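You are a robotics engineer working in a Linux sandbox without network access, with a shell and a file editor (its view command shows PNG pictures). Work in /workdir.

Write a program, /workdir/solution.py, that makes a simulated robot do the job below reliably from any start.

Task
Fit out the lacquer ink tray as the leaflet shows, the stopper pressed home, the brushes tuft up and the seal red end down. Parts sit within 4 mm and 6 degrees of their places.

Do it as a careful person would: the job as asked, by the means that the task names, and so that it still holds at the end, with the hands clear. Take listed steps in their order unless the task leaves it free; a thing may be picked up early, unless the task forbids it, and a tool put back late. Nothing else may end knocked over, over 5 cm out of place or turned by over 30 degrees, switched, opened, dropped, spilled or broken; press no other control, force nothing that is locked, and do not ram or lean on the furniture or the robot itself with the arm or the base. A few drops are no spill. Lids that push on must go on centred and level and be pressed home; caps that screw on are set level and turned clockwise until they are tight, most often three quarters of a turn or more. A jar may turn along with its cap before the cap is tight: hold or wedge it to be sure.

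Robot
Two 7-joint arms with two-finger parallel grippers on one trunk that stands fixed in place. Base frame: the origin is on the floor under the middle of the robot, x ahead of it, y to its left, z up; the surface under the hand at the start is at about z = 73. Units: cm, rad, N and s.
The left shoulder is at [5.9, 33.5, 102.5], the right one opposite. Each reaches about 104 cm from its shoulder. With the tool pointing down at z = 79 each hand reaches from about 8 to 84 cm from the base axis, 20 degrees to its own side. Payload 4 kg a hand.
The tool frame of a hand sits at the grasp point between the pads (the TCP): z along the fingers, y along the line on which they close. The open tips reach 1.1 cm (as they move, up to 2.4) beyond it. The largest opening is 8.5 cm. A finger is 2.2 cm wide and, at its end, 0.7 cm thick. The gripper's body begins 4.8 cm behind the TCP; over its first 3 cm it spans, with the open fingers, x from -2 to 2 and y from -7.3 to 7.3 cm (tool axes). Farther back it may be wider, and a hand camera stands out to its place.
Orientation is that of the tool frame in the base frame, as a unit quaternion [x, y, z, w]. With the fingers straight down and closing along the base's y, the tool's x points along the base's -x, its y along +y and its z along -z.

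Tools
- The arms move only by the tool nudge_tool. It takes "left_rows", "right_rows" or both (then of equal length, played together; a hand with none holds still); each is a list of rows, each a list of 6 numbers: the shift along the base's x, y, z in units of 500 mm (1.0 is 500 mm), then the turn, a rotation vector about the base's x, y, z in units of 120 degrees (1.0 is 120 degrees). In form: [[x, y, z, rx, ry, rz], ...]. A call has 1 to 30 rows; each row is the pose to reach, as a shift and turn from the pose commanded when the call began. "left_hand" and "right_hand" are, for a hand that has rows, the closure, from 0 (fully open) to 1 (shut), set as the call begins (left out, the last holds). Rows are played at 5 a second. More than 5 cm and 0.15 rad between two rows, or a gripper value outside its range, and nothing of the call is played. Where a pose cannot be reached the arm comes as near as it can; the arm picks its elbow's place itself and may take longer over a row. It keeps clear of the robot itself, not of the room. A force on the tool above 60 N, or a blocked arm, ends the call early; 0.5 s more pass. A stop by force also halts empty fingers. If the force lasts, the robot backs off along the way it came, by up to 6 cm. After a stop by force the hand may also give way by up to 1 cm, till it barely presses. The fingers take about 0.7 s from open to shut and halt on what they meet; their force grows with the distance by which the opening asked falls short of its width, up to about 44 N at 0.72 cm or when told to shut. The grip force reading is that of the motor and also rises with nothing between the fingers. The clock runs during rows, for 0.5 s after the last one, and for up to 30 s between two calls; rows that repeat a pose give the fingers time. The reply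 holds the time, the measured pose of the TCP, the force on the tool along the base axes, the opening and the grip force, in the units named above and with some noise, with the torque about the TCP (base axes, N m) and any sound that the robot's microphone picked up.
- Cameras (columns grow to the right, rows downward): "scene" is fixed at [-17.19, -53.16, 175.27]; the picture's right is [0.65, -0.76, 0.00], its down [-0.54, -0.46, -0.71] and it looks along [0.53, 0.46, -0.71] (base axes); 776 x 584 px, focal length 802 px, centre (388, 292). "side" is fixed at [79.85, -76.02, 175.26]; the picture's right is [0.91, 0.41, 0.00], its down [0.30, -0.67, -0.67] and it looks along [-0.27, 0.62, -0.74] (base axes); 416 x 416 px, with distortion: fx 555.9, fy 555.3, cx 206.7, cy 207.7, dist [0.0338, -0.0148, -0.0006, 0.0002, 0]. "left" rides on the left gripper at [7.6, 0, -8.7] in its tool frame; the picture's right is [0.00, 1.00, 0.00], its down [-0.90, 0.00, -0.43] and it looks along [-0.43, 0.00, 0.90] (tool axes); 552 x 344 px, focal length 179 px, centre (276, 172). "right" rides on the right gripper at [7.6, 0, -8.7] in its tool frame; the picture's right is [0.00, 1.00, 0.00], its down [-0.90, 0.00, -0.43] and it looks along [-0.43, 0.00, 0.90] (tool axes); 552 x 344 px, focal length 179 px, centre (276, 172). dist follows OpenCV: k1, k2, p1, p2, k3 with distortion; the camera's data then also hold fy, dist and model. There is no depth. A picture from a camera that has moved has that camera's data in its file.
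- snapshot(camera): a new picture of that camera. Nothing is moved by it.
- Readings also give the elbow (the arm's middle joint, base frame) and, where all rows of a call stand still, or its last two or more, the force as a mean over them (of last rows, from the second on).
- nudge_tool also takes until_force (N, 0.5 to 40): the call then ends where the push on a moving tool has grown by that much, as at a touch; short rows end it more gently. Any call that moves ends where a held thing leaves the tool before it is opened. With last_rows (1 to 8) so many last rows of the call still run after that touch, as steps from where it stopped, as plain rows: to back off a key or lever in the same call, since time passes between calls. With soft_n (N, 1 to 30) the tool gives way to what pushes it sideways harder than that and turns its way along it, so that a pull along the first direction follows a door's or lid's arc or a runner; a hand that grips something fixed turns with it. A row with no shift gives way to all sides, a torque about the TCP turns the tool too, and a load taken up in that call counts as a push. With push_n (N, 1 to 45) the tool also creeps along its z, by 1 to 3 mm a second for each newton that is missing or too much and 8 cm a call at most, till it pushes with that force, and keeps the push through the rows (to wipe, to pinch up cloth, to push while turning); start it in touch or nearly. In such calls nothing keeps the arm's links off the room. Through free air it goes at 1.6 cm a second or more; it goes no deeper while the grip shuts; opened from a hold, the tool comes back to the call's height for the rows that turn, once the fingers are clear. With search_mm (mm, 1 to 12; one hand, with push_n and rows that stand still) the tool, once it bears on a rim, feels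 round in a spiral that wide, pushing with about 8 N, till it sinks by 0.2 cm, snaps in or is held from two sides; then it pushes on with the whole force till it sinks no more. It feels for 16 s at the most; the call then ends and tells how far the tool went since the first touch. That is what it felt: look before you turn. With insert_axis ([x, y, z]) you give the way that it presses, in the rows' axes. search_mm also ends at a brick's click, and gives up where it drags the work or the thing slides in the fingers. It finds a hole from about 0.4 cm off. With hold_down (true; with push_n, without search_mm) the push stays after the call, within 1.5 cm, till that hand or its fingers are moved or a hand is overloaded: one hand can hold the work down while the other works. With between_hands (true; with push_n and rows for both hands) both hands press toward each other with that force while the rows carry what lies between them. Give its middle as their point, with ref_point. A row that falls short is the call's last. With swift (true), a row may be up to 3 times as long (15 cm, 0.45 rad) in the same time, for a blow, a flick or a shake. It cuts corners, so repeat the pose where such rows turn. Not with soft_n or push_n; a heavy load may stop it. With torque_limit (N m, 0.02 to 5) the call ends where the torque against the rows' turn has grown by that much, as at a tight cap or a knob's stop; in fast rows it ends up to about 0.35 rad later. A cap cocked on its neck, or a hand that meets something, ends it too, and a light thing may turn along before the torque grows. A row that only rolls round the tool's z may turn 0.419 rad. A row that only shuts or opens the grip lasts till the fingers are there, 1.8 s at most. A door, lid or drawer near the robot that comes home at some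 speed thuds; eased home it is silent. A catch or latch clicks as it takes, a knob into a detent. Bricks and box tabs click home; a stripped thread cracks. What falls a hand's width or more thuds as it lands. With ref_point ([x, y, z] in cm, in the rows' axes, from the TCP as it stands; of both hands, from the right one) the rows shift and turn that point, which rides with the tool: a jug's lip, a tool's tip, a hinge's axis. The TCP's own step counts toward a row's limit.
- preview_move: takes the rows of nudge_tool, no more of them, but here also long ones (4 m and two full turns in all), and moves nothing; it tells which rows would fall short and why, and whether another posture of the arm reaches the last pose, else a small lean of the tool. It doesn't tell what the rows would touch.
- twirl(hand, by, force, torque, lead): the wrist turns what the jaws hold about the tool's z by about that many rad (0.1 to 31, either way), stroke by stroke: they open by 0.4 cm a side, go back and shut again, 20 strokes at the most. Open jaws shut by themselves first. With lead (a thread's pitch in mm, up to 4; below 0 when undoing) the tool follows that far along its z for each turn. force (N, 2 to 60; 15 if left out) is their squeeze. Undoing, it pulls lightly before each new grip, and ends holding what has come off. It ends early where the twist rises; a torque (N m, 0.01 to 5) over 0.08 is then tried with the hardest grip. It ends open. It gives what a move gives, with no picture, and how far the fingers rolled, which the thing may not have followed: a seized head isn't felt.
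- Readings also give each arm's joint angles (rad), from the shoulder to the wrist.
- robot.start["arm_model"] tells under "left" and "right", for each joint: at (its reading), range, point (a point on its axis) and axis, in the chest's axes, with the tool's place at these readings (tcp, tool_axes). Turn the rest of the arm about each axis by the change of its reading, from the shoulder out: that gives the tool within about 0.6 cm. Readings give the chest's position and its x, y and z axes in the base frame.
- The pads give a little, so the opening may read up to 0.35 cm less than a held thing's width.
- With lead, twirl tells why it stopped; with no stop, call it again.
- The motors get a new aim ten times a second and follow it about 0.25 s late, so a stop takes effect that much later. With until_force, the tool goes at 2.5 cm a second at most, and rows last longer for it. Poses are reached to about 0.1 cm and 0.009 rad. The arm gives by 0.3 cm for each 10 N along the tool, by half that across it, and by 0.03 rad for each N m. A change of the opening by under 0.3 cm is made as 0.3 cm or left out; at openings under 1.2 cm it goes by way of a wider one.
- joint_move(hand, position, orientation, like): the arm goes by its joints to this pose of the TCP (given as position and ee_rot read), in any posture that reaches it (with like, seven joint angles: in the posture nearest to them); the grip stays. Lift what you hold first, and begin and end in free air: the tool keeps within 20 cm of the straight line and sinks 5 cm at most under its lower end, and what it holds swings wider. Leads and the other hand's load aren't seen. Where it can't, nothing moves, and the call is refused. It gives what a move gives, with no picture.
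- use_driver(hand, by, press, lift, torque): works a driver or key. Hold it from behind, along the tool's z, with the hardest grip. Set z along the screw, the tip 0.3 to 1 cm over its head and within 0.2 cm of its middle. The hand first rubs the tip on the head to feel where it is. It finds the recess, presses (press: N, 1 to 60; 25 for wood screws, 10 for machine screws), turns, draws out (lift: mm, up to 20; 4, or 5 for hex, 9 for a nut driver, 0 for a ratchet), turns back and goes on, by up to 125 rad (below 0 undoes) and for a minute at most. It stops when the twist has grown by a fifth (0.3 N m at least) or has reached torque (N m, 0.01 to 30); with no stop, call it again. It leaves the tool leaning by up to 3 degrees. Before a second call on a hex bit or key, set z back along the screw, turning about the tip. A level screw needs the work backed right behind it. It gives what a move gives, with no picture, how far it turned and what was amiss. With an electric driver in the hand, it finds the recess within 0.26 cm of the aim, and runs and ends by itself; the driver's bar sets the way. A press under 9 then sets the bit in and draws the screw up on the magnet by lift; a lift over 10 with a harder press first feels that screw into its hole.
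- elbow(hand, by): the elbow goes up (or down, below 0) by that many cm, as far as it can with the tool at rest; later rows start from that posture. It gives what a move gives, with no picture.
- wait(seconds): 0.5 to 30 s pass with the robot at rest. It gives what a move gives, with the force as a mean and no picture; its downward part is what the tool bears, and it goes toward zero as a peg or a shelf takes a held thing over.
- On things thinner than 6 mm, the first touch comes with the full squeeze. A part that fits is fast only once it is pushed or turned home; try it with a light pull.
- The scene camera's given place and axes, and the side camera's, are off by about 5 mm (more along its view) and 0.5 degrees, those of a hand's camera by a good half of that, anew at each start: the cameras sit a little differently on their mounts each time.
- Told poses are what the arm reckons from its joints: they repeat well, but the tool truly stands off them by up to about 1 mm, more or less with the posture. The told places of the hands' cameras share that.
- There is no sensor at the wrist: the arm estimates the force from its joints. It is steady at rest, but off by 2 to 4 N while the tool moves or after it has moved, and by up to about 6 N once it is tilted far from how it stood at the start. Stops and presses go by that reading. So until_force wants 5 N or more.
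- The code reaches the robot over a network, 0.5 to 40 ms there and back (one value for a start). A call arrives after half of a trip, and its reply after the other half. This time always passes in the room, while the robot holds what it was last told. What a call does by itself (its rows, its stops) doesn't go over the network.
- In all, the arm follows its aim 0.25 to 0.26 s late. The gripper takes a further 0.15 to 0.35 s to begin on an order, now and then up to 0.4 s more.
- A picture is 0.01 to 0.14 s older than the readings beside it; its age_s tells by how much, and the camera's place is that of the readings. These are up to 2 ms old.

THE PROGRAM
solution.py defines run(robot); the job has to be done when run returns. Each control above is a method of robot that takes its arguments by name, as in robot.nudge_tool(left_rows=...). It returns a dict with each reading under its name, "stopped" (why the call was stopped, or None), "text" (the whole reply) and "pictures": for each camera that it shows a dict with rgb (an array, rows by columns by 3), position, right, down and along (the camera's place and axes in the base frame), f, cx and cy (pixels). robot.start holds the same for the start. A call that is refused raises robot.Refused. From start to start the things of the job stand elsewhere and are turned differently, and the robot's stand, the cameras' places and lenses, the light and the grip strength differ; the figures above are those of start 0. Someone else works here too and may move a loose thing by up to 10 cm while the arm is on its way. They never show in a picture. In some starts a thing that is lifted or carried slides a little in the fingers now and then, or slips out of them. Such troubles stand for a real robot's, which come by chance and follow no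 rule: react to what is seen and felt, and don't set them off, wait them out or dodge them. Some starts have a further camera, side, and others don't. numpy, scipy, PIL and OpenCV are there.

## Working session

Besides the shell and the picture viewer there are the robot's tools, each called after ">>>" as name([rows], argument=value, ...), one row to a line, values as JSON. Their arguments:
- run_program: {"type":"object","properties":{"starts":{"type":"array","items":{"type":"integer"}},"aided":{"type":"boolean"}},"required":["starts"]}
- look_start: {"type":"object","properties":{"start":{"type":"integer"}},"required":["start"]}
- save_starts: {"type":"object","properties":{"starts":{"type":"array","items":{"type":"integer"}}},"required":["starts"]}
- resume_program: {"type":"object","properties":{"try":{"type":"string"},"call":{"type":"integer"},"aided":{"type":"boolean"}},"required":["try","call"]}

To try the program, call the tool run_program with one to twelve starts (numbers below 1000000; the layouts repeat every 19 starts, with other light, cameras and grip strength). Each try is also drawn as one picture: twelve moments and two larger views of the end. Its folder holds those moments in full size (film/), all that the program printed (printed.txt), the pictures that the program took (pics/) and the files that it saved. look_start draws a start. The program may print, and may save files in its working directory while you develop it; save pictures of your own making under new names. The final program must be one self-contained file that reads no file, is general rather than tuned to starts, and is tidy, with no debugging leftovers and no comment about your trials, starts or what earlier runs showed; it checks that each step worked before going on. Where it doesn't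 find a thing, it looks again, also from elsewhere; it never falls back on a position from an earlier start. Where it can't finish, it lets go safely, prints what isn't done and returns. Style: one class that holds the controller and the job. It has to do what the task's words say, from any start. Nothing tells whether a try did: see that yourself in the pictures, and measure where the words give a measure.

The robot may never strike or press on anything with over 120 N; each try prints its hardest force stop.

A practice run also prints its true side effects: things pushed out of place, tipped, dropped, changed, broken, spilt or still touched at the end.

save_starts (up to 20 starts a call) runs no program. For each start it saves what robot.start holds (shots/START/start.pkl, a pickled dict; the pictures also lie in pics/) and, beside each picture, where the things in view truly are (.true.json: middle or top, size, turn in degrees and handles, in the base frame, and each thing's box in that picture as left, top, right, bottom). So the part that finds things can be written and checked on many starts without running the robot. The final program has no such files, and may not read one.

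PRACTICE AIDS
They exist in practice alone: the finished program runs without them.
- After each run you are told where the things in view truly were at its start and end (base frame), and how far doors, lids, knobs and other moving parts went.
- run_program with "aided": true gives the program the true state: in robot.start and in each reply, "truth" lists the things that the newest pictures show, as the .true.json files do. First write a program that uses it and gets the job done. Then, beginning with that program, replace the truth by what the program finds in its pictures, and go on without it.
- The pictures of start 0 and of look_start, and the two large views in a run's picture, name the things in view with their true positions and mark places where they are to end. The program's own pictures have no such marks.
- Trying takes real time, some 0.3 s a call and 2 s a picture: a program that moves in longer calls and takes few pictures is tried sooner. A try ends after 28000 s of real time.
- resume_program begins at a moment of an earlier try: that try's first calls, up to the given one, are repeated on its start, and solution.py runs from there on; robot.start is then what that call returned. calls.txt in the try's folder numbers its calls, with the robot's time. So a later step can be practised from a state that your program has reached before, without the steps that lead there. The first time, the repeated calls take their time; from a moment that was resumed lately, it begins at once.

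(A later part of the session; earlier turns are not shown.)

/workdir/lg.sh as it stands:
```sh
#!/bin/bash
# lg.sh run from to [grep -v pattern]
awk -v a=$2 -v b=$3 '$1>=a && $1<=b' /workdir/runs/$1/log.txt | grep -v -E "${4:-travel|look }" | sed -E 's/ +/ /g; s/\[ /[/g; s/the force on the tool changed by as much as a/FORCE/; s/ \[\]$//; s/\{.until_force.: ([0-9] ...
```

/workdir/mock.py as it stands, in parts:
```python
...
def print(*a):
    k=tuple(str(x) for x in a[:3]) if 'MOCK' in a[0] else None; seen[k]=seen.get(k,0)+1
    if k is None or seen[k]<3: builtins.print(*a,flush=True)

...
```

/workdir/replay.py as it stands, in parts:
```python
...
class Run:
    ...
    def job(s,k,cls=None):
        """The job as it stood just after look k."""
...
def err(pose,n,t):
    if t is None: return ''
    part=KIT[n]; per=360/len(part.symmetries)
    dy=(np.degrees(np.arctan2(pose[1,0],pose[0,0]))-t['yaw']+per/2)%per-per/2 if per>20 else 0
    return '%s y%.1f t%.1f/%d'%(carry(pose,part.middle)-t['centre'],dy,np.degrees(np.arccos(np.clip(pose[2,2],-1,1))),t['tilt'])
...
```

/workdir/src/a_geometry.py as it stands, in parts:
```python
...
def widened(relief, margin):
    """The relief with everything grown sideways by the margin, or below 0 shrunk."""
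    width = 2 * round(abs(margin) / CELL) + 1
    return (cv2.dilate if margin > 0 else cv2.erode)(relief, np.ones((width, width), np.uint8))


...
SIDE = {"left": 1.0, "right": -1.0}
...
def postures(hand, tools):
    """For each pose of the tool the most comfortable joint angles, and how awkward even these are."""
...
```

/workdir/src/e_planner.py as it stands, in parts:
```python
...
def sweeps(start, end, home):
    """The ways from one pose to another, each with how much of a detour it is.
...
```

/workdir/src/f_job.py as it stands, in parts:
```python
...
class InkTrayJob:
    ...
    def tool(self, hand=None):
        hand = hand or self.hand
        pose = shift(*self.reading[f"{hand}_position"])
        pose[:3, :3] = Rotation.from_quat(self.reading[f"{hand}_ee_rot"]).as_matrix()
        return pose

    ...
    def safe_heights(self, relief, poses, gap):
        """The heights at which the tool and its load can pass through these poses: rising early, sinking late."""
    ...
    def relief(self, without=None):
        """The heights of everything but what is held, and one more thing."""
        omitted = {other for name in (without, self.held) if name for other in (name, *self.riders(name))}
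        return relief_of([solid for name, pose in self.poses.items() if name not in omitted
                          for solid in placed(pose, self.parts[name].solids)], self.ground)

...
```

View /workdir/v/a.png

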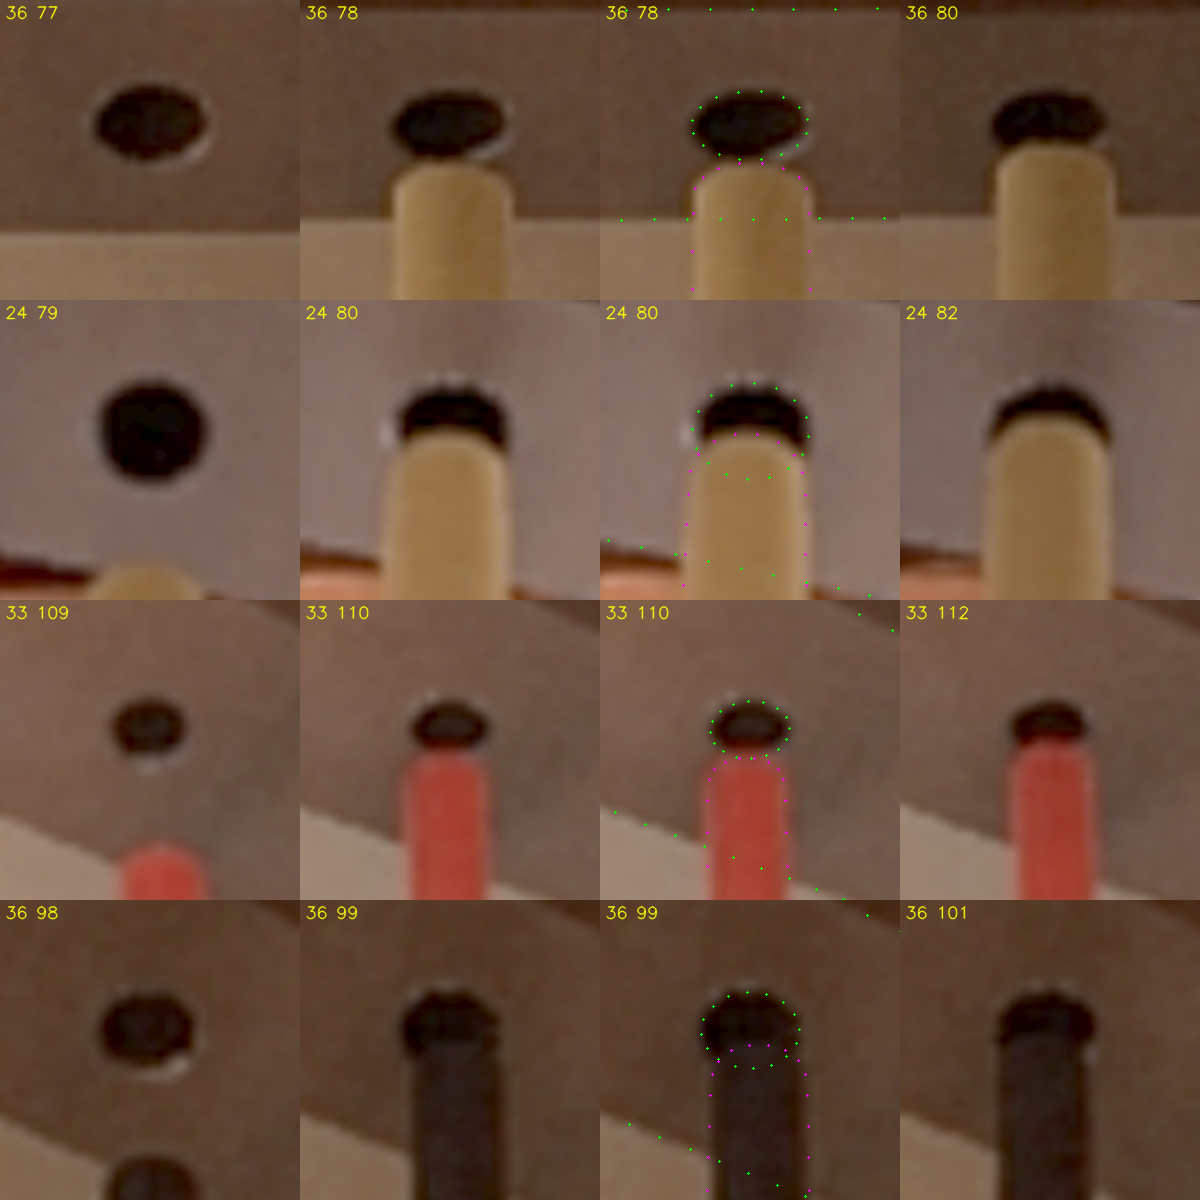

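```bash
cd /workdir; show(){ t0=$(grep "attempt $2" runs/$1/log.txt | head -1 | awk '{print $1}'); echo "== $1 $2"; W=140 ./lg.sh $1 $t0 $((t0+$3)) "look |resolve|track|attempt|travel|held|u8|sunk" | sed -n '/take/,$p' | grep -v "trim 0.[12]" | sed 's/the force on.*//' | head -$4; }; show 014_start27 "ink stick" 100 19; W=260 ./lg.sh 014_start27 405 441 "look |resolve|track|trim|load|seat |nudge"; W=260 ./lg.sh 014_start33 245 286 "look |resolve|track|trim|load|seat |nudge"; grep -h -m1 "joint_move" runs/014_start27/calls.txt | cut -c1-400
```

```text
== 014_start27 ink stick
 504 take ink stick left cost 2.0 lean 7 gap 3.8000000000000003 grasp [-0. -0. 3.17] [0. 0. -1.] err [0.04 -0.1 0.14] yaw 0.1 tilt 7.5/7
 514 nudge l u8 [76.74 13.34 77.51] F [-0.6, 1.9, 1.0] gap 3.81 0.1
 525 load [] [0.01 -0.01 0.06] [0.01 1.91 0.03] err [-0.12 -0.1 0.26] yaw -0.0 tilt 1.8/0
 525 seat [0.67 0.67] [-0.09 0.08 0.05] [0.01 0.04 0.07] err [-0.15 -0.05 -0.03] yaw 0.1 tilt 0.0/0
 526 load [] [0.01 0.01 0.06] [0.01 2.21 0.22] err [-0.07 -0.01 0.36] yaw -0.2 tilt 0.3/2
 526 seat [0.69 0.69] [-0.02 -0.02 0.07] [-0.01 0.07 -0.25] err [-0.17 -0.07 -0.03] yaw -0.2 tilt 0.0/0
 529 trim 0.06 3 -5 -4 1 4 -3 1
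 530 nudge l u6 [57.57 -2.47 80.03] F [-0.5, 1.5, 1.6] gap 2.2 37.8 
 531 load [] [-0.01 0.01 0.02] [-0.01 0.16 -0.02] err [-0.05 -0.04 0.32] yaw 0.0 tilt 1.6/2
 531 seat [0.7 0.7] [0.08 0.03 0.06] [-0.01 0.05 0.27] err [-0.09 -0.04 -0.03] yaw 0.1 tilt 0.0/0
 532 trim 0.06 1 1 -1 8 0 3 -5
 533 nudge l u6 [57.74 -2.52 79.9 ] F [-0.9, 0.4, 2.1] gap 2.2 38.6 
 534 load [] [0. -0.02 0.06] [-0.03 2.27 -0.08] err [-0.09 -0.11 0.27] yaw -0.3 tilt 2.1/0
 534 seat [0.69 0.69] [-0.1 -0.03 0.06] [-0.01 0.07 -0.12] err [-0.19 -0.07 -0.03] yaw -0.0 tilt 0.0/0
 538 trim 0.06 5 2 2 4 3 0 2
 539 nudge l u6 [57.5 -2.49 80.03] F [-0.9, 0.9, 2.3] gap 2.2 37.7 
 540 load [] [-0.03 0.03 -0. ] [0. -0.43 -0.08] err [0.01 -0.01 0.4 ] yaw 0.3 tilt 2.6/2
 540 seat [0.69 0.7 ] [0.1 0.04 0.06] [-0.01 0.05 0.28] err [0.01 -0.04 -0.03] yaw 0.2 tilt 0.0/0
 541 trim 0.06 2 -4 -5 1 8 -3 -1
 409 travel l [66.87 -7.07 83.97] [-0.03 -0.71 -0.71] miss [-0.08 -0.04 0.01] [2. -4. 2.] q [0.4 1.1 0.28 1.01 -1.16 1.17 -1.24] [-0.53 0.92 -1.49] c 0.0
 415 sunk to [0.02 0.01 0.12]
 418 seated stopper True [0.62 0.65] misfit 0.37 err [0.01 0.07 0.04] yaw 0.0 tilt 0.1/0
 418 !! swing stopper
 418 from [66.78 -6.92 84.2 ] [-0.03 -0.72 -0.69] [0.382, 1.094, 0.253, 1.035, -1.169, 1.154, -1.216] to [66.81 -8.63 83.72] [0. 0. -1.]
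 420 joint l {} [66.8 -6.88 104.03] F [0.3, 0.9, -0.9] gap 2.9 0.1
 420 !! FAIL stopper the robot refused a move: it found no way there; nothing mov
 421 === attempt stopper
 421 !! swing stopper
 421 from [66.85 -6.87 107. ] [-0.03 -0.72 -0.69] [0.377, 0.895, 0.323, 0.705, -1.056, 1.475, -1.653] to [69.57 -8.94 80.89] [0.64 0. -0.77]
 433 joint l {} [69.56 -8.94 103.96] F [-1.0, -0.5, -1.3] gap 2.9 0.1
 436 travel l [69.57 -8.94 80.89] [0.64 0. -0.77] miss [0.03 -0.03 0.02] [1. -0. 4.] q [0.59 1.06 -0.36 1.21 1.32 0.75 1.49] [1.17 0.67 1.53] c 0.2
 436 seated stopper True [0.57 0.6 ] misfit 0.32 err [-0.17 -0.06 0.06] yaw 0.0 tilt 0.1/0
 439 !! swing stopper
 439 from [69.56 -8.88 81.45] [0.64 -0. -0.77] [0.588, 1.054, -0.365, 1.211, 1.307, 0.757, 1.501] to [66.63 -8.76 83.74] [0. 0. -1.]
 441 joint l {} [69.53 -8.99 103.96] F [-0.1, 0.0, -1.5] gap 5.0 0.0
 441 !! FAIL stopper the robot refused a move: it found no way there; nothing mov
 247 travel l [42.5 18.52 80.57] [0. -0. -1.] miss [-0.02 0.02 0.01] [3. 5. -1.] q [2.68 -1.12 1.73 2.05 1.23 1.23 -1.5 ] [0.58 0.66 -0.93] c 0.0
 247 take inkstone left cost 2.9 lean 0 gap 7.18 grasp [-0. -0. 3.69] [0. 0. -1.] err [-0.01 0.03 0.02] yaw -0.0 tilt 0.1/0
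 254 held 5.57 41.2 [-0.3, -1.8, -5.7]
 257 !! swing inkstone
 257 from [42.74 3.68 81.67] [-0.01 -0.01 -1. ] [3.058, -1.297, 1.599, 1.77, 1.302, 1.482, -1.665] to [42.75 1.27 82.09] [-0. 0. -1.]
 260 joint l {} [42.75 3.7 104. ] F [0.6, -0.6, -3.3] gap 5.57 42.0
 260 !! FAIL inkstone the robot refused a move: it found no way there; nothing mov
 261 !! set down inkstone
 262 !! swing inkstone
 262 from [42.87 3.69 105.89] [-0. -0.01 -1. ] [3.056, -0.756, 1.658, 1.365, 0.752, 1.649, -1.267] to [51.31 -14.49 79.59] [0. 0. -1.]
 263 joint l {} [42.88 3.69 105.9 ] F [-0.5, 0.2, -4.2] gap 5.57 41.8
 274 === attempt inkstone
 278 travel l [42.63 -2.65 88.67] [-0. -0.34 -0.94] miss [-0. -0.01 0.08] [2. -5. -2.] q [2.96 -0.94 1.82 1.81 0.92 0.89 -2.99] [0.1 0.63 -2.32] c 0.0
 284 !! swing inkstone
 284 from [43.01 3.4 84.46] [-0.34 -0.03 -0.94] [3.061, -1.292, 1.669, 1.433, 0.937, 1.569, -1.408] to [43.12 9.8 79.73] [0. 0.34 -0.94]
4 10.7 s joint_move
```

```bash
cd /workdir; sed -n '/^# .*arm/,$p' src/a_geometry.py | head -90
```

```text
# ------------------------------------------------------------------------------------ the arms

SIDE = {"left": 1.0, "right": -1.0}
SHOULDER = np.array([6.0, 33.0, 102.48])
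UPPER_ARM, FOREARM, WRIST = 42.08, 31.43, 30.95
LINK_OFFSETS = 1.18, -1.29
JOINT_LIMITS = np.array([[-3.05, -2.2, -3.05, 0.035, -3.05, -2.04, -3.05],
                         [3.05, 2.2, 3.05, 2.53, 3.05, 2.04, 3.05]])
SWIVELS = np.radians(np.arange(-10, 61, 10.0))
DOWN = np.diag([-1.0, 1.0, -1.0, 1.0])


def mirrored(hand, pose):
    """The right arm is the mirror image of the left one."""
    mirror = np.diag([1.0, SIDE[hand], 1.0, 1.0])
    return mirror @ pose @ mirror


def postures(hand, tools):
    """For each pose of the tool the most comfortable joint angles, and how awkward even these are."""
    tools = mirrored(hand, tools)[..., None, :3, :]
    up, tool_x, tool_z = np.array([0.0, 0.0, 1.0]), tools[..., 0], tools[..., 2]
    line = aim = tools[..., 3] - WRIST * tool_z - SHOULDER + np.zeros((len(SWIVELS), 1))
    for _ in range(3):
        span = np.linalg.norm(aim, axis=-1, keepdims=True)
        way = aim / span
        outward = unit(np.cross(up, way))
        bulge = np.cos(SWIVELS)[:, None] * np.cross(way, outward) + np.sin(SWIVELS)[:, None] * outward
        cosine = np.clip((UPPER_ARM ** 2 + span ** 2 - FOREARM ** 2) / (2 * UPPER_ARM * span), -1, 0.9999)
        upper = cosine * way + np.sqrt(1 - cosine ** 2) * bulge
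        fore = unit(aim - UPPER_ARM * upper)
        axis2, axis4 = unit(np.cross(up, upper)), unit(np.cross(bulge, way))
        aim = line - LINK_OFFSETS[0] * axis2 - LINK_OFFSETS[1] * axis4
    axis6 = unit(np.cross(fore, tool_z))

    def swing(a, b, axis):
        return np.arctan2((np.cross(a, b) * axis).sum(-1), (a * b).sum(-1))

    joints = np.stack([-np.arctan2(upper[..., 1], upper[..., 0]), np.arccos(upper[..., 2]),
                       swing(axis2, axis4, upper), swing(upper, fore, axis4),
                       swing(axis4, axis6, fore), swing(fore, tool_z, axis6),
                       swing(np.cross(axis6, tool_z), -tool_x, tool_z)], -1)
    room = np.minimum(joints - JOINT_LIMITS[0], JOINT_LIMITS[1] - joints)
    cost = (1.5 * (SWIVELS - 0.35) ** 2 + 6 * (np.maximum(0.45 - room, 0) ** 2).sum(-1)
            + 6 * np.maximum(0.3 - joints[..., 1], 0) ** 2 + 10 * np.maximum(0.6 - joints[..., 5], 0) ** 2
            + 2 * np.maximum(abs(joints[..., 4]) - 0.9, 0) ** 2)
    cost[(room.min(-1) < 0.1) | (span[..., 0] > UPPER_ARM + FOREARM - 0.7) | (joints[..., 1] < 0.1)] = np.inf
    return np.take_along_axis(joints, cost.argmin(-1)[..., None, None], -2)[..., 0, :], cost.min(-1)


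def upright(x, y, z, yaw=0.0, lean=0.0):
    """A pose of the tool that points down, leaning away from its camera's side by the lean."""
    return shift(x, y, z) @ turn("z", yaw) @ turn("y", -lean) @ DOWN
```

```bash
cd /workdir; for r in 014_start33 014_start27 013_start23; do head -12 runs/$r/log.txt | sed -E 's/ +/ /g' | grep -v look | cut -c1-190 | head -5; done; grep " travel l" runs/014_start33/log.txt | sed -E 's/ +/ /g; s/miss.* q / q /' | awk '{print}' | cut -c1-150 | sed -n '1,22p'; grep -c . /dev/null; for r in runs/01[134]*; do echo -n "$(basename $r):$(grep ' travel ' $r/log.txt | sed -E 's/.* q \[ *//' | awk '$2<0' | wc -l) "; done
```

```text
 0 find tray 2 q 0.57 err [-0.04 -0.38 0.13] yaw -0.1 tilt 0.0/0
 0 !! swing 
 0 from [ 50.94 -34.36 101.64] [ 0. 0. -1.] [0.67, 0.522, 1.122, 1.536, -0.475, 1.384, -2.653] to [ 38. -45. 102.] [ 0. 0. -1.]
 11 joint r {} [ 38. -44.97 104.08] F [-0.5, 0.3, 2.1] T [-0.04, 0.0, -0.12] gap 8.51 0.1 []
 12 travel r [ 38. -45. 102.] [ 0. 0. -1.] miss [-0.03 0.07 0.1 ] [ 0. 0. -0.] q [-1.24 0.26 -1.07 1.8 0.24 1.23 -2.52] [ 0.28 1.24 -2.57] c 0.0
 0 find tray 2 q 0.63 err [ 0.1 -0.68 0.16] yaw -0.1 tilt 0.3/0
 0 !! swing 
 0 from [ 54.55 -39. 101.96] [ 0. 0. -1.] [0.405, 0.55, 0.902, 1.381, -0.428, 1.412, -2.649] to [ 38. -45. 102.] [ 0. 0. -1.]
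 11 joint r {} [ 38.02 -45.02 103.96] F [0.2, 0.8, 0.9] T [-0.24, 0.08, 0.13] gap 8.5 0.1 []
 12 travel r [ 38. -45. 102.] [ 0. 0. -1.] miss [-0.01 -0.05 -0.04] [-2. 1. -5.] q [-1.24 0.25 -1.07 1.8 0.23 1.23 -2.51] [ 0.28 1.24 -2.57] c 0.0
 0 find tray 2 q 0.58 err [ 0.03 -0.18 -0.16] yaw -0.2 tilt 0.0/0
 0 !! swing 
 0 from [ 44.79 -42.35 108.02] [ 0. 0. -1.] [0.649, 0.372, 1.279, 1.538, -0.356, 1.496, -2.505] to [ 38. -45. 102.] [ 0. 0. -1.]
 11 joint r {} [ 38.02 -45.01 104.03] F [0.9, 1.2, -1.7] T [-0.3, 0.1, 0.09] gap 8.53 0.1 []
 12 travel r [ 38. -45. 102.] [ 0. 0. -1.] miss [ 0.05 -0.07 0.08] [4. 1. 2.] q [-1.23 0.24 -1.05 1.81 0.23 1.22 -2.51] [ 0.28 1.24 -2.57] c 0.0
 14 travel l [46. 29.62 97.9 ] [ 0. 0. -1.]  q [-0.27 0.33 -0.46 1.73 0.16 1.12 2.9 ] [0.47 1.21 2.59] c 0.0
 16 travel l [61. 29.6 97.9] [ 0. 0. -1.]  q [-0.13 0.66 -0.38 1.18 0.24 1.34 2.75] [0.32 1.36 2.68] c 0.0
 18 travel l [60.98 13.6 97.9 ] [ 0. 0. -1.]  q [ 0.16 0.74 -0.4 1.03 0.27 1.42 2.63] [0.32 1.42 2.61] c 0.0
 20 travel l [45.97 11.62 97.9 ] [ 0. 0. -1.]  q [ 0.17 0.44 -0.47 1.57 0.22 1.18 2.46] [0.32 1.21 2.36] c 0.0
 22 travel l [48.96 1.61 84.9 ] [ 0. 0. -1.]  q [ 0.41 0.76 -0.39 1.47 0.32 0.98 2.26] [0.41 1. 2.2 ] c 0.0
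 24 travel l [43.96 1.62 83.9 ] [ 0.42 -0. -0.91]  q [0.96 0.56 0.1 1.99 0.74 0.41 1.6 ] [1.08 0.59 1.3 ] c 0.1
 29 travel l [45.96 4.62 84.9 ] [ 0. 0. -1.]  q [ 0.68 0.64 0.1 1.64 -0.07 0.87 1.02] [0.43 0.92 0.6 ] c 0.0
 32 travel l [42.96 1.62 85.9 ] [ 0. 0. -1.]  q [ 1. 0.64 0.47 1.66 -0.35 0.92 -0.22] [ 0.42 0.94 -0.88] c 0.0
 38 travel l [ 38. 45. 102.] [ 0. 0. -1.]  q [ 0.74 0.25 1.37 1.85 -0.26 1.25 -1.39] [ 0.28 1.24 -2.05] c 0.0
 213 travel l [ 51.05 6.73 108.29] [-0.5 -0.5 -0.71]  q [ 2.91 -1.06 1.77 0.85 0.25 1.83 -0.02] [-0.27 1.84 0.27] c 0.4
 229 travel l [45.54 4.41 81.26] [-0. 0. -1.]  q [ 3.06 -1.15 1.81 1.71 1.18 1.29 -1.52] [ 0.47 0.84 -1.01] c 0.0
 242 travel l [42.22 12.3 80.31] [-0. -0.34 -0.94]  q [ 2.63 -0.98 1.96 2.11 1.06 0.64 -2.84] [ 0.81 0.51 -2.65] c 0.3
 247 travel l [42.5 18.52 80.57] [ 0. -0. -1.]  q [ 2.68 -1.12 1.73 2.05 1.23 1.23 -1.5 ] [ 0.58 0.66 -0.93] c 0.0
 278 travel l [42.63 -2.65 88.67] [-0. -0.34 -0.94]  q [ 2.96 -0.94 1.82 1.81 0.92 0.89 -2.99] [ 0.1 0.63 -2.32] c 0.0
 297 travel l [43.12 9.8 79.73] [ 0. 0.34 -0.94]  q [ 0.62 0.79 -0.18 1.64 0.45 1.03 0.51] [0.66 1.11 0.33] c 0.0
 304 travel l [43.47 1.79 82.06] [ 0. 0.37 -0.93]  q [ 0.56 0.95 -0.58 1.35 0.68 1.37 1.86] [0.58 1.32 1.93] c 0.0
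 316 travel l [42.79 1.27 82.24] [-0. 0. -1.]  q [ 0.28 0.81 -0.72 1.66 0.64 0.93 1.9 ] [0.46 0.85 2.05] c 0.0
 333 travel l [42.88 34.31 80.33] [ 0. 0.34 -0.94]  q [ 0.2 0.6 -0.06 2.07 0.63 0.67 0.79] [0.94 0.88 0.48] c 0.0
 338 travel l [42.52 28.04 80.49] [ 0. -0. -1.]  q [-0.4 0.68 -0.76 2.08 0.75 0.68 2.27] [0.61 0.62 2.41] c 0.0
 348 travel l [42.83 7.61 82.01] [ 0. -0. -1.]  q [ 0.13 0.76 -0.73 1.8 0.66 0.85 1.96] [0.5 0.78 2.1 ] c 0.0
 358 travel l [ 38. 45. 102.] [ 0. 0. -1.]  q [-0.96 0.16 -0.68 1.81 0.11 1.21 2.34] [0.28 1.24 2.14] c 0.0
 399 travel l [63.23 23.09 78.8 ] [ 0.34 0. -0.94]  q [-0.11 0.83 -0.51 1.73 1.05 0.5 2.05] [1.01 0.49 2.08] c 0.1
0
011_start19:0 011_start20:0 011_start21:0 011_start23:0 011_start26:0 011_start31:0 013_start20:0 013_start23:0 013_start31:0 014_start24:0 014_start27:0 014_start29:0 014_start33:5 014_start35:0 014_start36:0 
```

```bash
cd /workdir; for r in 24 27 33; do grep -B1 -A3 "swing [a-z]" runs/014_start$r/log.txt | grep -v "look\|--\|swing\|trim\|attempt" | sed -E 's/ +/ /g; s/miss.* q / q /; s/ T \[[^]]*\]//' | awk -v r=$r '(r==24)||(r==27&&$1>600)||(r==33&&$1>600)' | cut -c1-200; done; W=150 ./lg.sh 014_start33 590 705 "look |resolve|trim|load|seat |nudge|travel|from|joint"
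```

```text
 370 resolve stopper True err [ 0.04 -0.05 0.03] yaw 0.0 tilt 94.0/94
 370 from [ 49.01 -19.4 78.71] [-0.56 0.32 -0.77] [0.042, 1.059, -0.033, 1.229, -0.34, 1.464, -0.445] to [ 53.21 -24.12 79.22] [ 0.01 0.75 -0.66]
 381 joint r {} [ 53.21 -24.09 104.01] F [-4.3, 0.8, -1.8] gap 5.02 0.1 []
 384 travel r [ 53.21 -24.12 79.22] [ 0.01 0.75 -0.66]  q [-0.62 1.04 -0.52 1.68 -0.52 0.83 2.26] [-0.63 0.86 2.35] c 0.0
 503 resolve bamboo brush True err [-0.05 -0.03 0.01] yaw 0.0 tilt 0.1/0
 506 from [ 69.4 -16.97 96.17] [ 0.16 0.62 -0.77] [0.068, 0.782, 0.248, 1.211, -0.942, 1.222, -1.358] to [ 69.69 -14.07 84.16] [ 0.18 -0.68 -0.71]
 516 joint r {} [ 69.74 -14.05 97.97] F [1.3, -0.2, 2.1] gap 5.05 0.1 []
 519 travel r [ 69.69 -14.07 84.16] [ 0.18 -0.68 -0.71]  q [0.61 1.28 0.04 0.57 0.7 1.6 1.15] [0.89 1.65 1.1 ] c 0.1
 631 resolve bamboo brush True err [-0.04 0.03 0.01] yaw 0.0 tilt 0.0/0
 634 from [ 74.51 -27.74 96.7 ] [ 0.16 0.62 -0.76] [-0.304, 0.969, -0.239, 0.82, -0.517, 1.335, -1.543] to [ 74.7 -24.01 84.17] [ 0.18 -0.68 -0.71]
 645 joint r {} [ 74.71 -24.01 101.01] F [-1.6, 0.9, 0.3] gap 5.04 0.0 []
 647 travel r [ 74.7 -24.01 84.17] [ 0.18 -0.68 -0.71]  q [0.47 1.25 0.08 0.64 0.7 1.45 1.24] [0.94 1.52 1.18] c 0.0
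 682 resolve black brush True err [ 0.01 0.09 -0.01] yaw 0.0 tilt 0.7/0
 684 from [ 74.87 -32.64 95.14] [ 0.16 0.62 -0.76] [-0.239, 1.009, 0.159, 0.757, -0.836, 1.484, -1.375] to [ 75.01 -30.21 86.27] [ 0. -0.49 -0.87]
 695 joint r {} [ 74.99 -30.2 89.99] F [-0.5, -0.9, 0.3] gap 5.04 0.0 []
 696 travel r [ 75.01 -30.21 86.27] [ 0. -0.49 -0.87]  q [ 0.2 1.26 -0.32 0.4 0.79 1.66 1.25] [0.83 1.67 1.25] c 0.1
 627 !! set down ink stick
 628 from [31.27 28.45 79.53] [-0.08 -0.7 -0.71] [-1.141, 1.016, -0.846, 2.241, 0.072, 0.571, 2.051] to [45.6 25.7 79.48] [-0.5 -0.5 -0.71]
 631 joint l {} [ 31.23 28.44 103.96] F [-1.5, -1.3, -0.8] gap 1.47 41.6 []
 631 !! FAIL ink stick the robot refused a move: it found no way there; nothing mov
 685 from [43.62 25.41 85.73] [ 0.34 -0.34 -0.88] [-0.927, 0.702, -1.171, 2.354, 1.395, 0.297, 2.592] to [47.73 28.27 84.17] [-0.45 -0.45 -0.77]
 698 joint l {} [ 47.73 28.25 104.01] F [0.2, -1.3, 0.4] gap 3.07 0.0 []
 701 travel l [47.73 28.27 84.17] [-0.45 -0.45 -0.77]  q [-0.43 0.97 -0.5 1.38 -0.06 1.39 -0.73] [-0.11 1.4 -0.7 ] c 0.0
 595 seated dropper True [0.75 0.75] misfit 0.38 err [0.04 0.02 0.11] yaw 0.6 tilt 0.1/0
 595 === attempt ink stick
 604 track ink stick True [0.71 0.71 0.71 0.71] err [-0.04 0.03 0. ] yaw -57.3 tilt 90.0/90
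 613 track ink stick True [0.7 0.7 0.7 0.7] err [-0.03 0.02 0.01] yaw -62.5 tilt 90.0/90
 622 track ink stick True [0.83 0.83 0.83 0.83] err [-0.02 0.02 0.02] yaw 80.1 tilt 90.0/90
 622 take ink stick left cost 2.5 lean 45 gap 3.1 grasp [1.76 -0.58 0.75] [-0.71 -0.71 -0. ] err [-0.02 0.02 0.02] yaw 80.1 tilt 90.0/90
 627 held 1.47 41.8 [-1.6, -1.2, -1.5]
 627 !! set down ink stick
 628 !! swing ink stick
 631 !! FAIL ink stick the robot refused a move: it found no way there; nothing mov
 632 !! set down ink stick
 641 === attempt ink stick
 651 track ink stick True [0.8 0.83 0.8 0.83] err [0.06 -0.04 -0.03] yaw -115.3 tilt 90.0/90
 666 track ink stick True [0.81 0.8 0.8 0.8 ] err [0.06 -0.04 -0.04] yaw -98.5 tilt 90.0/90
 666 take ink stick left cost 5.4 lean 60 gap 3.1 grasp [1.16 1.22 0.75] [-0.5 -0.87 -0. ] err [0.06 -0.04 -0.04] yaw -98.5 tilt 90.0/90
 672 held 1.47 41.7 [-0.2, -1.2, -0.1]
 672 !! set down ink stick
 683 === attempt ink stick
 685 !! swing ink stick
 701 track ink stick True [0.63 0.65 0.65 0.65] err [-0.34 -0.26 0.02] yaw 4.0 tilt 80.9/90
```

```bash
cd /workdir; cat > t_route.py <<'E'
from replay import *
def case(run,t):
    R=Run(run); k=max(i for i,s in enumerate(R.S) if s['t']<=t+.5); j=R.job(k); j.poses=dict(R.S[k+1]['poses']); return j,R.S[k+1]['tool'],R.S[k+1]['gap']
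CASES=[('014_start24',370),('014_start24',503),('014_start27',631),('014_start27',682),('014_start33',683),('014_start35',108),('014_start35',207)]
if __name__=='__main__':
  for run,t in CASES:
    j,goal,gap=case(run,t); start=j.tool(); relief=widened(j.relief(),1.2); print(run,t,np.round(j.reading[j.hand+'_joint angles'],1),postures(j.hand,start)[0].round(1),postures(j.hand,goal)[0].round(1))
    for poses,righted,detour in sweeps(start,goal,np.array([45.,20*SIDE[j.hand],0])):
        poses[:,2,3]=j.safe_heights(relief,poses,max(j.gap(),gap)); a,c=postures(j.hand,poses[np.r_[0:400:14,-1]])
        if righted==0 or detour>.4: print('  ',righted,'%.1f'%detour,''.join('X' if x==np.inf else str(min(int(x),9)) for x in c),'jump %.1f j%d'%(abs(np.diff(a,axis=0)).max(),abs(np.diff(a,axis=0)).max(0).argmax()+1),'z',poses[[0,100,200,300,-1],2,3].round())
E
./py t_route.py
```

```text
014_start24 370 [ 0.   1.1 -0.   1.2 -0.3  1.5 -0.4] [-0.1  1.1 -0.4  1.2 -0.1  1.4 -0.7] [-0.6  1.  -0.4  1.7 -0.6  0.9  2.3]
   0 0.1 000000000000000000000000000000 jump 2.2 j5 z [79. 79. 79. 79. 79.]
   0 0.5 000000000000000000000000000000 jump 2.6 j5 z [79. 79. 79. 79. 79.]
   1 0.5 000000000000000000000000000000 jump 1.1 j7 z [79. 79. 79. 79. 79.]
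   0 0.2 000000000000000000000000000000 jump 5.4 j7 z [79. 79. 79. 79. 79.]
   0 0.6 000000000000000000000000000000 jump 5.4 j7 z [79. 79. 79. 79. 79.]
   1 0.6 000000000000000000000000000000 jump 5.5 j7 z [79. 79. 79. 79. 79.]
014_start24 503 [ 0.1  0.8  0.2  1.2 -1.   1.2 -1.3] [-0.3  0.9 -0.5  1.2 -0.4  1.  -1.6] [ 0.6  1.3 -0.2  0.6  0.9  1.6  1.1]
   0 0.1 000000000000000000000000000000 jump 4.2 j7 z [96. 96. 96. 96. 96.]
   0 0.5 000000001111110000000000000000 jump 3.5 j7 z [96. 96. 96. 96. 97.]
   1 0.5 000000000000000000000000000000 jump 5.6 j7 z [96. 96. 96. 97. 97.]
   0 0.2 00000XXXXXXXXXXXXXXXXXXXXXXXX0 jump 0.6 j3 z [97. 97. 97. 97. 97.]
   0 0.6 000000000XXXXXXXXXXXXXXXXXXXX0 jump 0.6 j3 z [97. 97. 96. 96. 97.]
   1 0.6 000000000000000000000000001X00 jump 0.4 j5 z [96. 96. 96. 97. 97.]
014_start27 631 [-0.3  1.  -0.2  0.9 -0.5  1.3 -1.5] [-0.4  1.  -0.4  0.9 -0.4  1.3 -1.6] [ 0.4  1.3 -0.2  0.6  0.9  1.5  1.2]
   0 0.1 000000000000000000000000000000 jump 4.4 j7 z [97. 97. 97. 97. 97.]
   0 0.5 000000000111111100000000000000 jump 3.4 j7 z [96. 95. 95. 95. 97.]
   1 0.5 000000000000000000000000000000 jump 5.7 j7 z [96. 95. 95. 95. 97.]
   0 0.2 000XXXXXXXXXXXXXXXXXXXXXXXXXX0 jump 0.5 j3 z [97. 97. 97. 97. 97.]
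   0 0.6 0000000XXXXXXXXXXXXXXXXXXXXX00 jump 0.6 j3 z [97. 95. 95. 96. 97.]
   1 0.6 00000000000000000000000000XX00 jump 0.4 j5 z [97. 95. 95. 96. 97.]
014_start27 682 [-0.2  1.   0.2  0.8 -0.8  1.4 -1.3] [-0.4  1.1 -0.4  0.8 -0.4  1.3 -1.5] [ 0.2  1.3 -0.4  0.4  0.8  1.7  1.2]
   0 0.1 0000000000000000000000000000XX jump 5.0 j7 z [95. 95. 95. 95. 95.]
   0 0.5 00000000000000000000000000000X jump 4.2 j7 z [95. 94. 93. 93. 95.]
   1 0.5 00000000000000000000000000000X jump 5.6 j7 z [95. 93. 93. 93. 95.]
   0 0.2 00XXXXXXXXXXXXXXXXXXXXXXXXXXXX jump 0.6 j3 z [95. 95. 95. 95. 95.]
   0 0.6 000000000XXXXXXXXXXXXXXXXXXXXX jump 0.6 j3 z [95. 94. 93. 94. 95.]
   1 0.6 000000000000000000000000000XXX jump 0.4 j3 z [95. 94. 93. 94. 95.]
014_start33 683 [-0.9  0.9 -1.1  2.4  2.   0.4  2.1] [-0.9  1.1 -1.3  2.4  1.8  0.6  2.3] [-0.4  1.  -0.4  1.4 -0.1  1.4 -0.7]
   0 0.1 322110000000000000000000000000 jump 3.6 j5 z [81. 82. 83. 83. 84.]
   0 0.5 322111000000000000000000000000 jump 3.6 j5 z [81. 82. 83. 83. 84.]
   1 0.5 311000000000000000000000000000 jump 3.8 j7 z [81. 82. 83. 83. 84.]
   0 0.2 3XXXXXX21000000000000000000000 jump 6.0 j5 z [81. 82. 83. 83. 84.]
   0 0.6 3XXXXXX21000000000000000000000 jump 5.9 j5 z [81. 82. 83. 83. 84.]
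   1 0.6 322100000000000000000000000000 jump 0.4 j5 z [81. 82. 83. 83. 84.]
014_start35 108 [ 0.1  1.  -0.9  0.9  1.   1.2  2.3] [ 0.2  0.9 -0.4  1.   0.6  1.   2.5] [ 0.2  1.2 -0.4  0.6  0.3  1.4 -0.7]
   0 0.1 0000000000000000000XXXXXXX0000 jump 5.7 j7 z [92. 91. 91. 91. 91.]
   0 0.5 0000000000000000000000000000XX jump 5.5 j7 z [95. 97. 97. 97. 97.]
   1 0.5 0000000000000000000000000000XX jump 5.8 j7 z [95. 97. 97. 97. 97.]
   0 0.2 0000000000XXXXXXXXXXXXXX000000 jump 0.5 j3 z [92. 90. 88. 86. 85.]
   0 0.6 0000000000000000000000000000XX jump 0.6 j3 z [97. 97. 97. 97. 97.]
   1 0.6 0000000000000000000000000000XX jump 0.6 j3 z [97. 97. 97. 97. 97.]
014_start35 207 [ 0.3  1.4 -1.1  0.3  1.1  1.6  0.2] [ 0.3  1.3 -0.4  0.3  0.4  1.5  0.3] [ 0.7  1.  -0.   1.3  1.   0.7  1.5]
   0 0.1 0XXXXXXXXXXXXXXXXX000000000000 jump 0.5 j5 z [83. 83. 83. 83. 83.]
   0 0.5 XX0000000000000000000000000000 jump 0.6 j3 z [89. 93. 93. 93. 88.]
   1 0.5 XX0000000000000000000000000000 jump 0.6 j3 z [90. 93. 93. 93. 88.]
   0 0.2 XXXXXXXXXXXXXXX000000000000000 jump 5.4 j7 z [92. 92. 92. 92. 92.]
   0 0.6 XXXX00000000000000000000000000 jump 5.1 j7 z [94. 96. 96. 96. 92.]
   1 0.6 XXX000000000000000000000000000 jump 5.6 j7 z [94. 96. 96. 96. 91.]
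```

```bash
cd /workdir; W=130 ./lg.sh 014_start35 755 860 "look |resolve|trim|nudge|travel|from|joint" | head -50;  W=130 ./lg.sh 014_start35 1220 1275 "look |resolve|trim|nudge|travel|from|joint" | head -24; ./py - <<'E'
from replay import *
R=Run('014_start35'); last=None
for s in R.S:
    y=s['truth'].get('tray')
    if y:
        k=(y['yaw'],*y['centre'])
        if k!=last: print(round(s['t']),s['name'],s['tag'],*k,'|',err(s['poses']['tray'],'tray',y) if 'tray' in s['poses'] else '')
        last=k
E
```

```text
 755 load [] [-0.02 0.01 -0.02] [0.01 -0.43 0.07] err [-0.1 -0.02 0.1 ] yaw 0.4 tilt 0.3/1
 755 seat [0.48 0.48] [-0.06 -0.12 -0.01] [-0.06 0.04 -0.37] err [-0.04 -0.21 -0.02] yaw 0.3 tilt 0.0/0
 757 load [] [-0.01 -0. -0.01] [-0. -0.88 -0.14] err [-0.14 0.01 0.13] yaw 0.6 tilt 0.6/0
 757 seat [0.41 0.45] [-0.01 0.7 0.01] [0.1 -0.05 0.09] err [-0.06 0.49 -0.02] yaw 0.4 tilt 0.0/0
 762 sunk to [0. 0.03 1.5 ]
 762 load [] [-0.01 0.03 -0.01] [0.03 1.31 0.25] err [0.03 -0.06 0.1 ] yaw 0.1 tilt 1.9/0
 762 seat [0.52 0.58] [0.03 -0.21 0.02] [0.11 -0.06 -0.2 ] err [-0.01 0.29 -0.02] yaw 0.2 tilt 0.0/0
 764 sunk to [0.09 -0.06 1.41]
 765 load [] [-0.02 -0.01 0.01] [-0.01 -0.56 -0.29] err [-0.1 -0.03 0.02] yaw -0.3 tilt 1.7/1
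 765 seat [0.48 0.51] [0. -0.17 0.01] [0.09 -0.05 0.12] err [-0.02 0.12 -0.02] yaw 0.4 tilt 0.0/0
 768 sunk to [0.17 -0.03 0.07]
 771 !! probes stand 3
 771 seat [0.47 0.53] [-0.03 0.31 -0.03] [-0.2 -0. -0.04] err [-0.04 0.42 -0.02] yaw 0.3 tilt 0.0/0
 771 seated stand False [0.7 0.87] misfit 1.01 err [-0.1 -0.02 0.08] yaw 0.3 tilt 0.2/0
 771 !! unseated stand
 771 === attempt stand
 775 track stand True [0.83 0.83 0.83 0.83] err [0.06 -0.07 0.51] yaw 0.0 tilt 2.7/0
 775 seat [0.1 0.48] [-0.15 -0.42 0.01] [0.01 -0.03 0.09] err [-0.2 0.01 -0.02] yaw 0.4 tilt 0.0/0
 775 seated stand True [0.69 0.84] misfit 0.32 err [-0.31 -0.07 0.01] yaw -0.1 tilt 0.3/0
 775 === attempt bamboo brush
 783 track bamboo brush False [0.31 0.24 0.24 0.32 0.32] err [0.01 0.12 0.54] yaw 0.0 tilt 0.6/0
 783 !! search bamboo brush 0
 794 find bamboo brush 3 q 0.32 err [-0.21 0.05 0.07] yaw 0.0 tilt 0.0/0
 818 find bamboo brush 10 q 0.52 err [0.12 0.05 0.59] yaw 0.0 tilt 1.0/0
 831 track bamboo brush True [0.53 0.47 0.53 0.47] err [0.02 0.16 0.71] yaw 0.0 tilt 0.9/0
 845 track bamboo brush True [0.46 0.42 0.49 0.42] err [0. 0.25 0.79] yaw 0.0 tilt 0.7/0
 845 take bamboo brush right cost 1.6 lean 31 gap 2.8 grasp [-0.7 0. 10.5] [0.5 0. -0.87] err [0. 0.25 0.79] yaw 0.0 tilt 0.7/0
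 856 held 1.15 29.0 [-2.0, 2.3, -1.5]
 859 load [] [0. 0.07 0. ] [-0.09 0.92 0.06] err [-0.05 0.2 0.77] yaw 0.0 tilt 1.2/1
 859 seat [0.82 0.81] [0.02 0.04 0.08] [-0.19 0.38 0.27] err [-0.31 -0.06 0.01] yaw 0.2 tilt 0.0/0
 1225 seat [0.55 0.44] [-0.03 -0.01 -0. ] [0. 0. -0.01] err [0.85 -0.12 0.1 ] yaw 0.0 tilt 0.0/0
 1225 seated lid False [0.24 0.79] misfit 0.37 err [0.76 -0.12 0.14] yaw 0.0 tilt 0.2/0
 1225 !! unseated lid
 1235 track lid True [0.88 0.9 0.89 0.9 ] err [-0.01 0.15 0.62] yaw 0.0 tilt 0.1/0
 1235 seat [0.41 0.53] [-0.17 0.01 0. ] [-0. -0. 3.39] err [0.68 -0.11 0.1 ] yaw 0.0 tilt 0.0/0
 1235 seated lid False [0.5 0.92] misfit 2.22 err [-0.01 0.15 0.62] yaw 0.0 tilt 0.1/0
 1235 !! unseated lid
 1239 track lid True [0.84 0.83 0.84 0.83] err [0.01 0.14 0.66] yaw 0.0 tilt 0.0/0
 1239 take lid right cost 1.5 lean 0 gap 3.08 grasp [-0. 0. 3.9] [0. 0. -1.] err [0.01 0.14 0.66] yaw 0.0 tilt 0.0/0
 1245 held 1.43 29.2 [0.2, 0.5, -2.3]
 1246 load [] [0.02 0.12 -0. ] [-0.1 -1.52 -0.02] err [0.08 0.15 0.61] yaw 0.0 tilt 1.3/0
 1246 seat [0.64 0.72] [-0.47 0.06 0.02] [-0.01 0. -14.38] err [0.21 -0.05 0.1 ] yaw 0.0 tilt 0.0/0
 1249 load [] [0. 0.13 -0.02] [-0.13 -0.63 0. ] err [0.05 0.06 0.66] yaw 0.0 tilt 1.0/1
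 1249 seat [0.71 0.7 ] [-0. -0.02 0. ] [-0.05 0.01 0.1 ] err [0.21 -0.07 0.1 ] yaw 0.0 tilt 0.0/0
 1252 sunk to [0.04 0.06 0.6 ]
 1253 load [] [-0.01 0.12 -0.02] [-0.14 -1.2 -0. ] err [0.07 0.12 0.63] yaw 0.0 tilt 0.5/0
 1253 seat [0.68 0.67] [0.06 -0.09 -0. ] [-0.06 -0.01 -0.03] err [0.17 -0.07 0.1 ] yaw 0.0 tilt 0.0/0
 1256 sunk to [0.01 -0.02 0.57]
 1256 load [] [-0.01 0.13 -0.02] [-0.11 -2.02 -0.01] err [0.15 0.09 0.65] yaw 0.0 tilt 0.7/0
 1256 seat [0.68 0.67] [0.12 -0.1 -0. ] [-0.07 -0.02 0.04] err [0.2 -0.07 0.1 ] yaw 0.0 tilt 0.0/0
 1261 sunk to [-0.04 0.18 0.59]
 1261 load [] [-0.01 0.13 -0.03] [-0.14 -1.84 -0. ] err [0.11 0.05 0.64] yaw 0.0 tilt 0.1/0
 1261 seat [0.66 0.66] [0.07 -0.01 -0. ] [-0.07 -0.04 -0.1 ] err [0.17 -0.08 0.1 ] yaw 0.0 tilt 0.0/0
 1266 sunk to [0.08 -0.1 0.59]
0  find_tray -90.0 51.0 2.0 74.9 | 
420 inkstone insert -90.0 51.0 1.7 74.9 | [ 0.2   0.07 -0.02] y0.2 t0.0/0
426 inkstone insert -90.0 51.0 1.4 74.9 | [ 0.22  0.09 -0.02] y0.3 t0.0/0
432 inkstone insert -90.0 51.0 1.3 74.9 | [ 0.19 -0.24 -0.02] y0.3 t0.0/0
436 inkstone insert -90.0 51.0 0.9 74.9 | [ 0.2   0.12 -0.02] y0.4 t0.0/0
447 inkstone move -90.0 51.0 0.8 74.9 | [ 0.22 -0.15 -0.02] y0.3 t0.0/0
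903 bamboo brush insert -90.0 51.1 0.8 74.9 | [-0.3   0.01 -0.02] y0.4 t0.0/0
```

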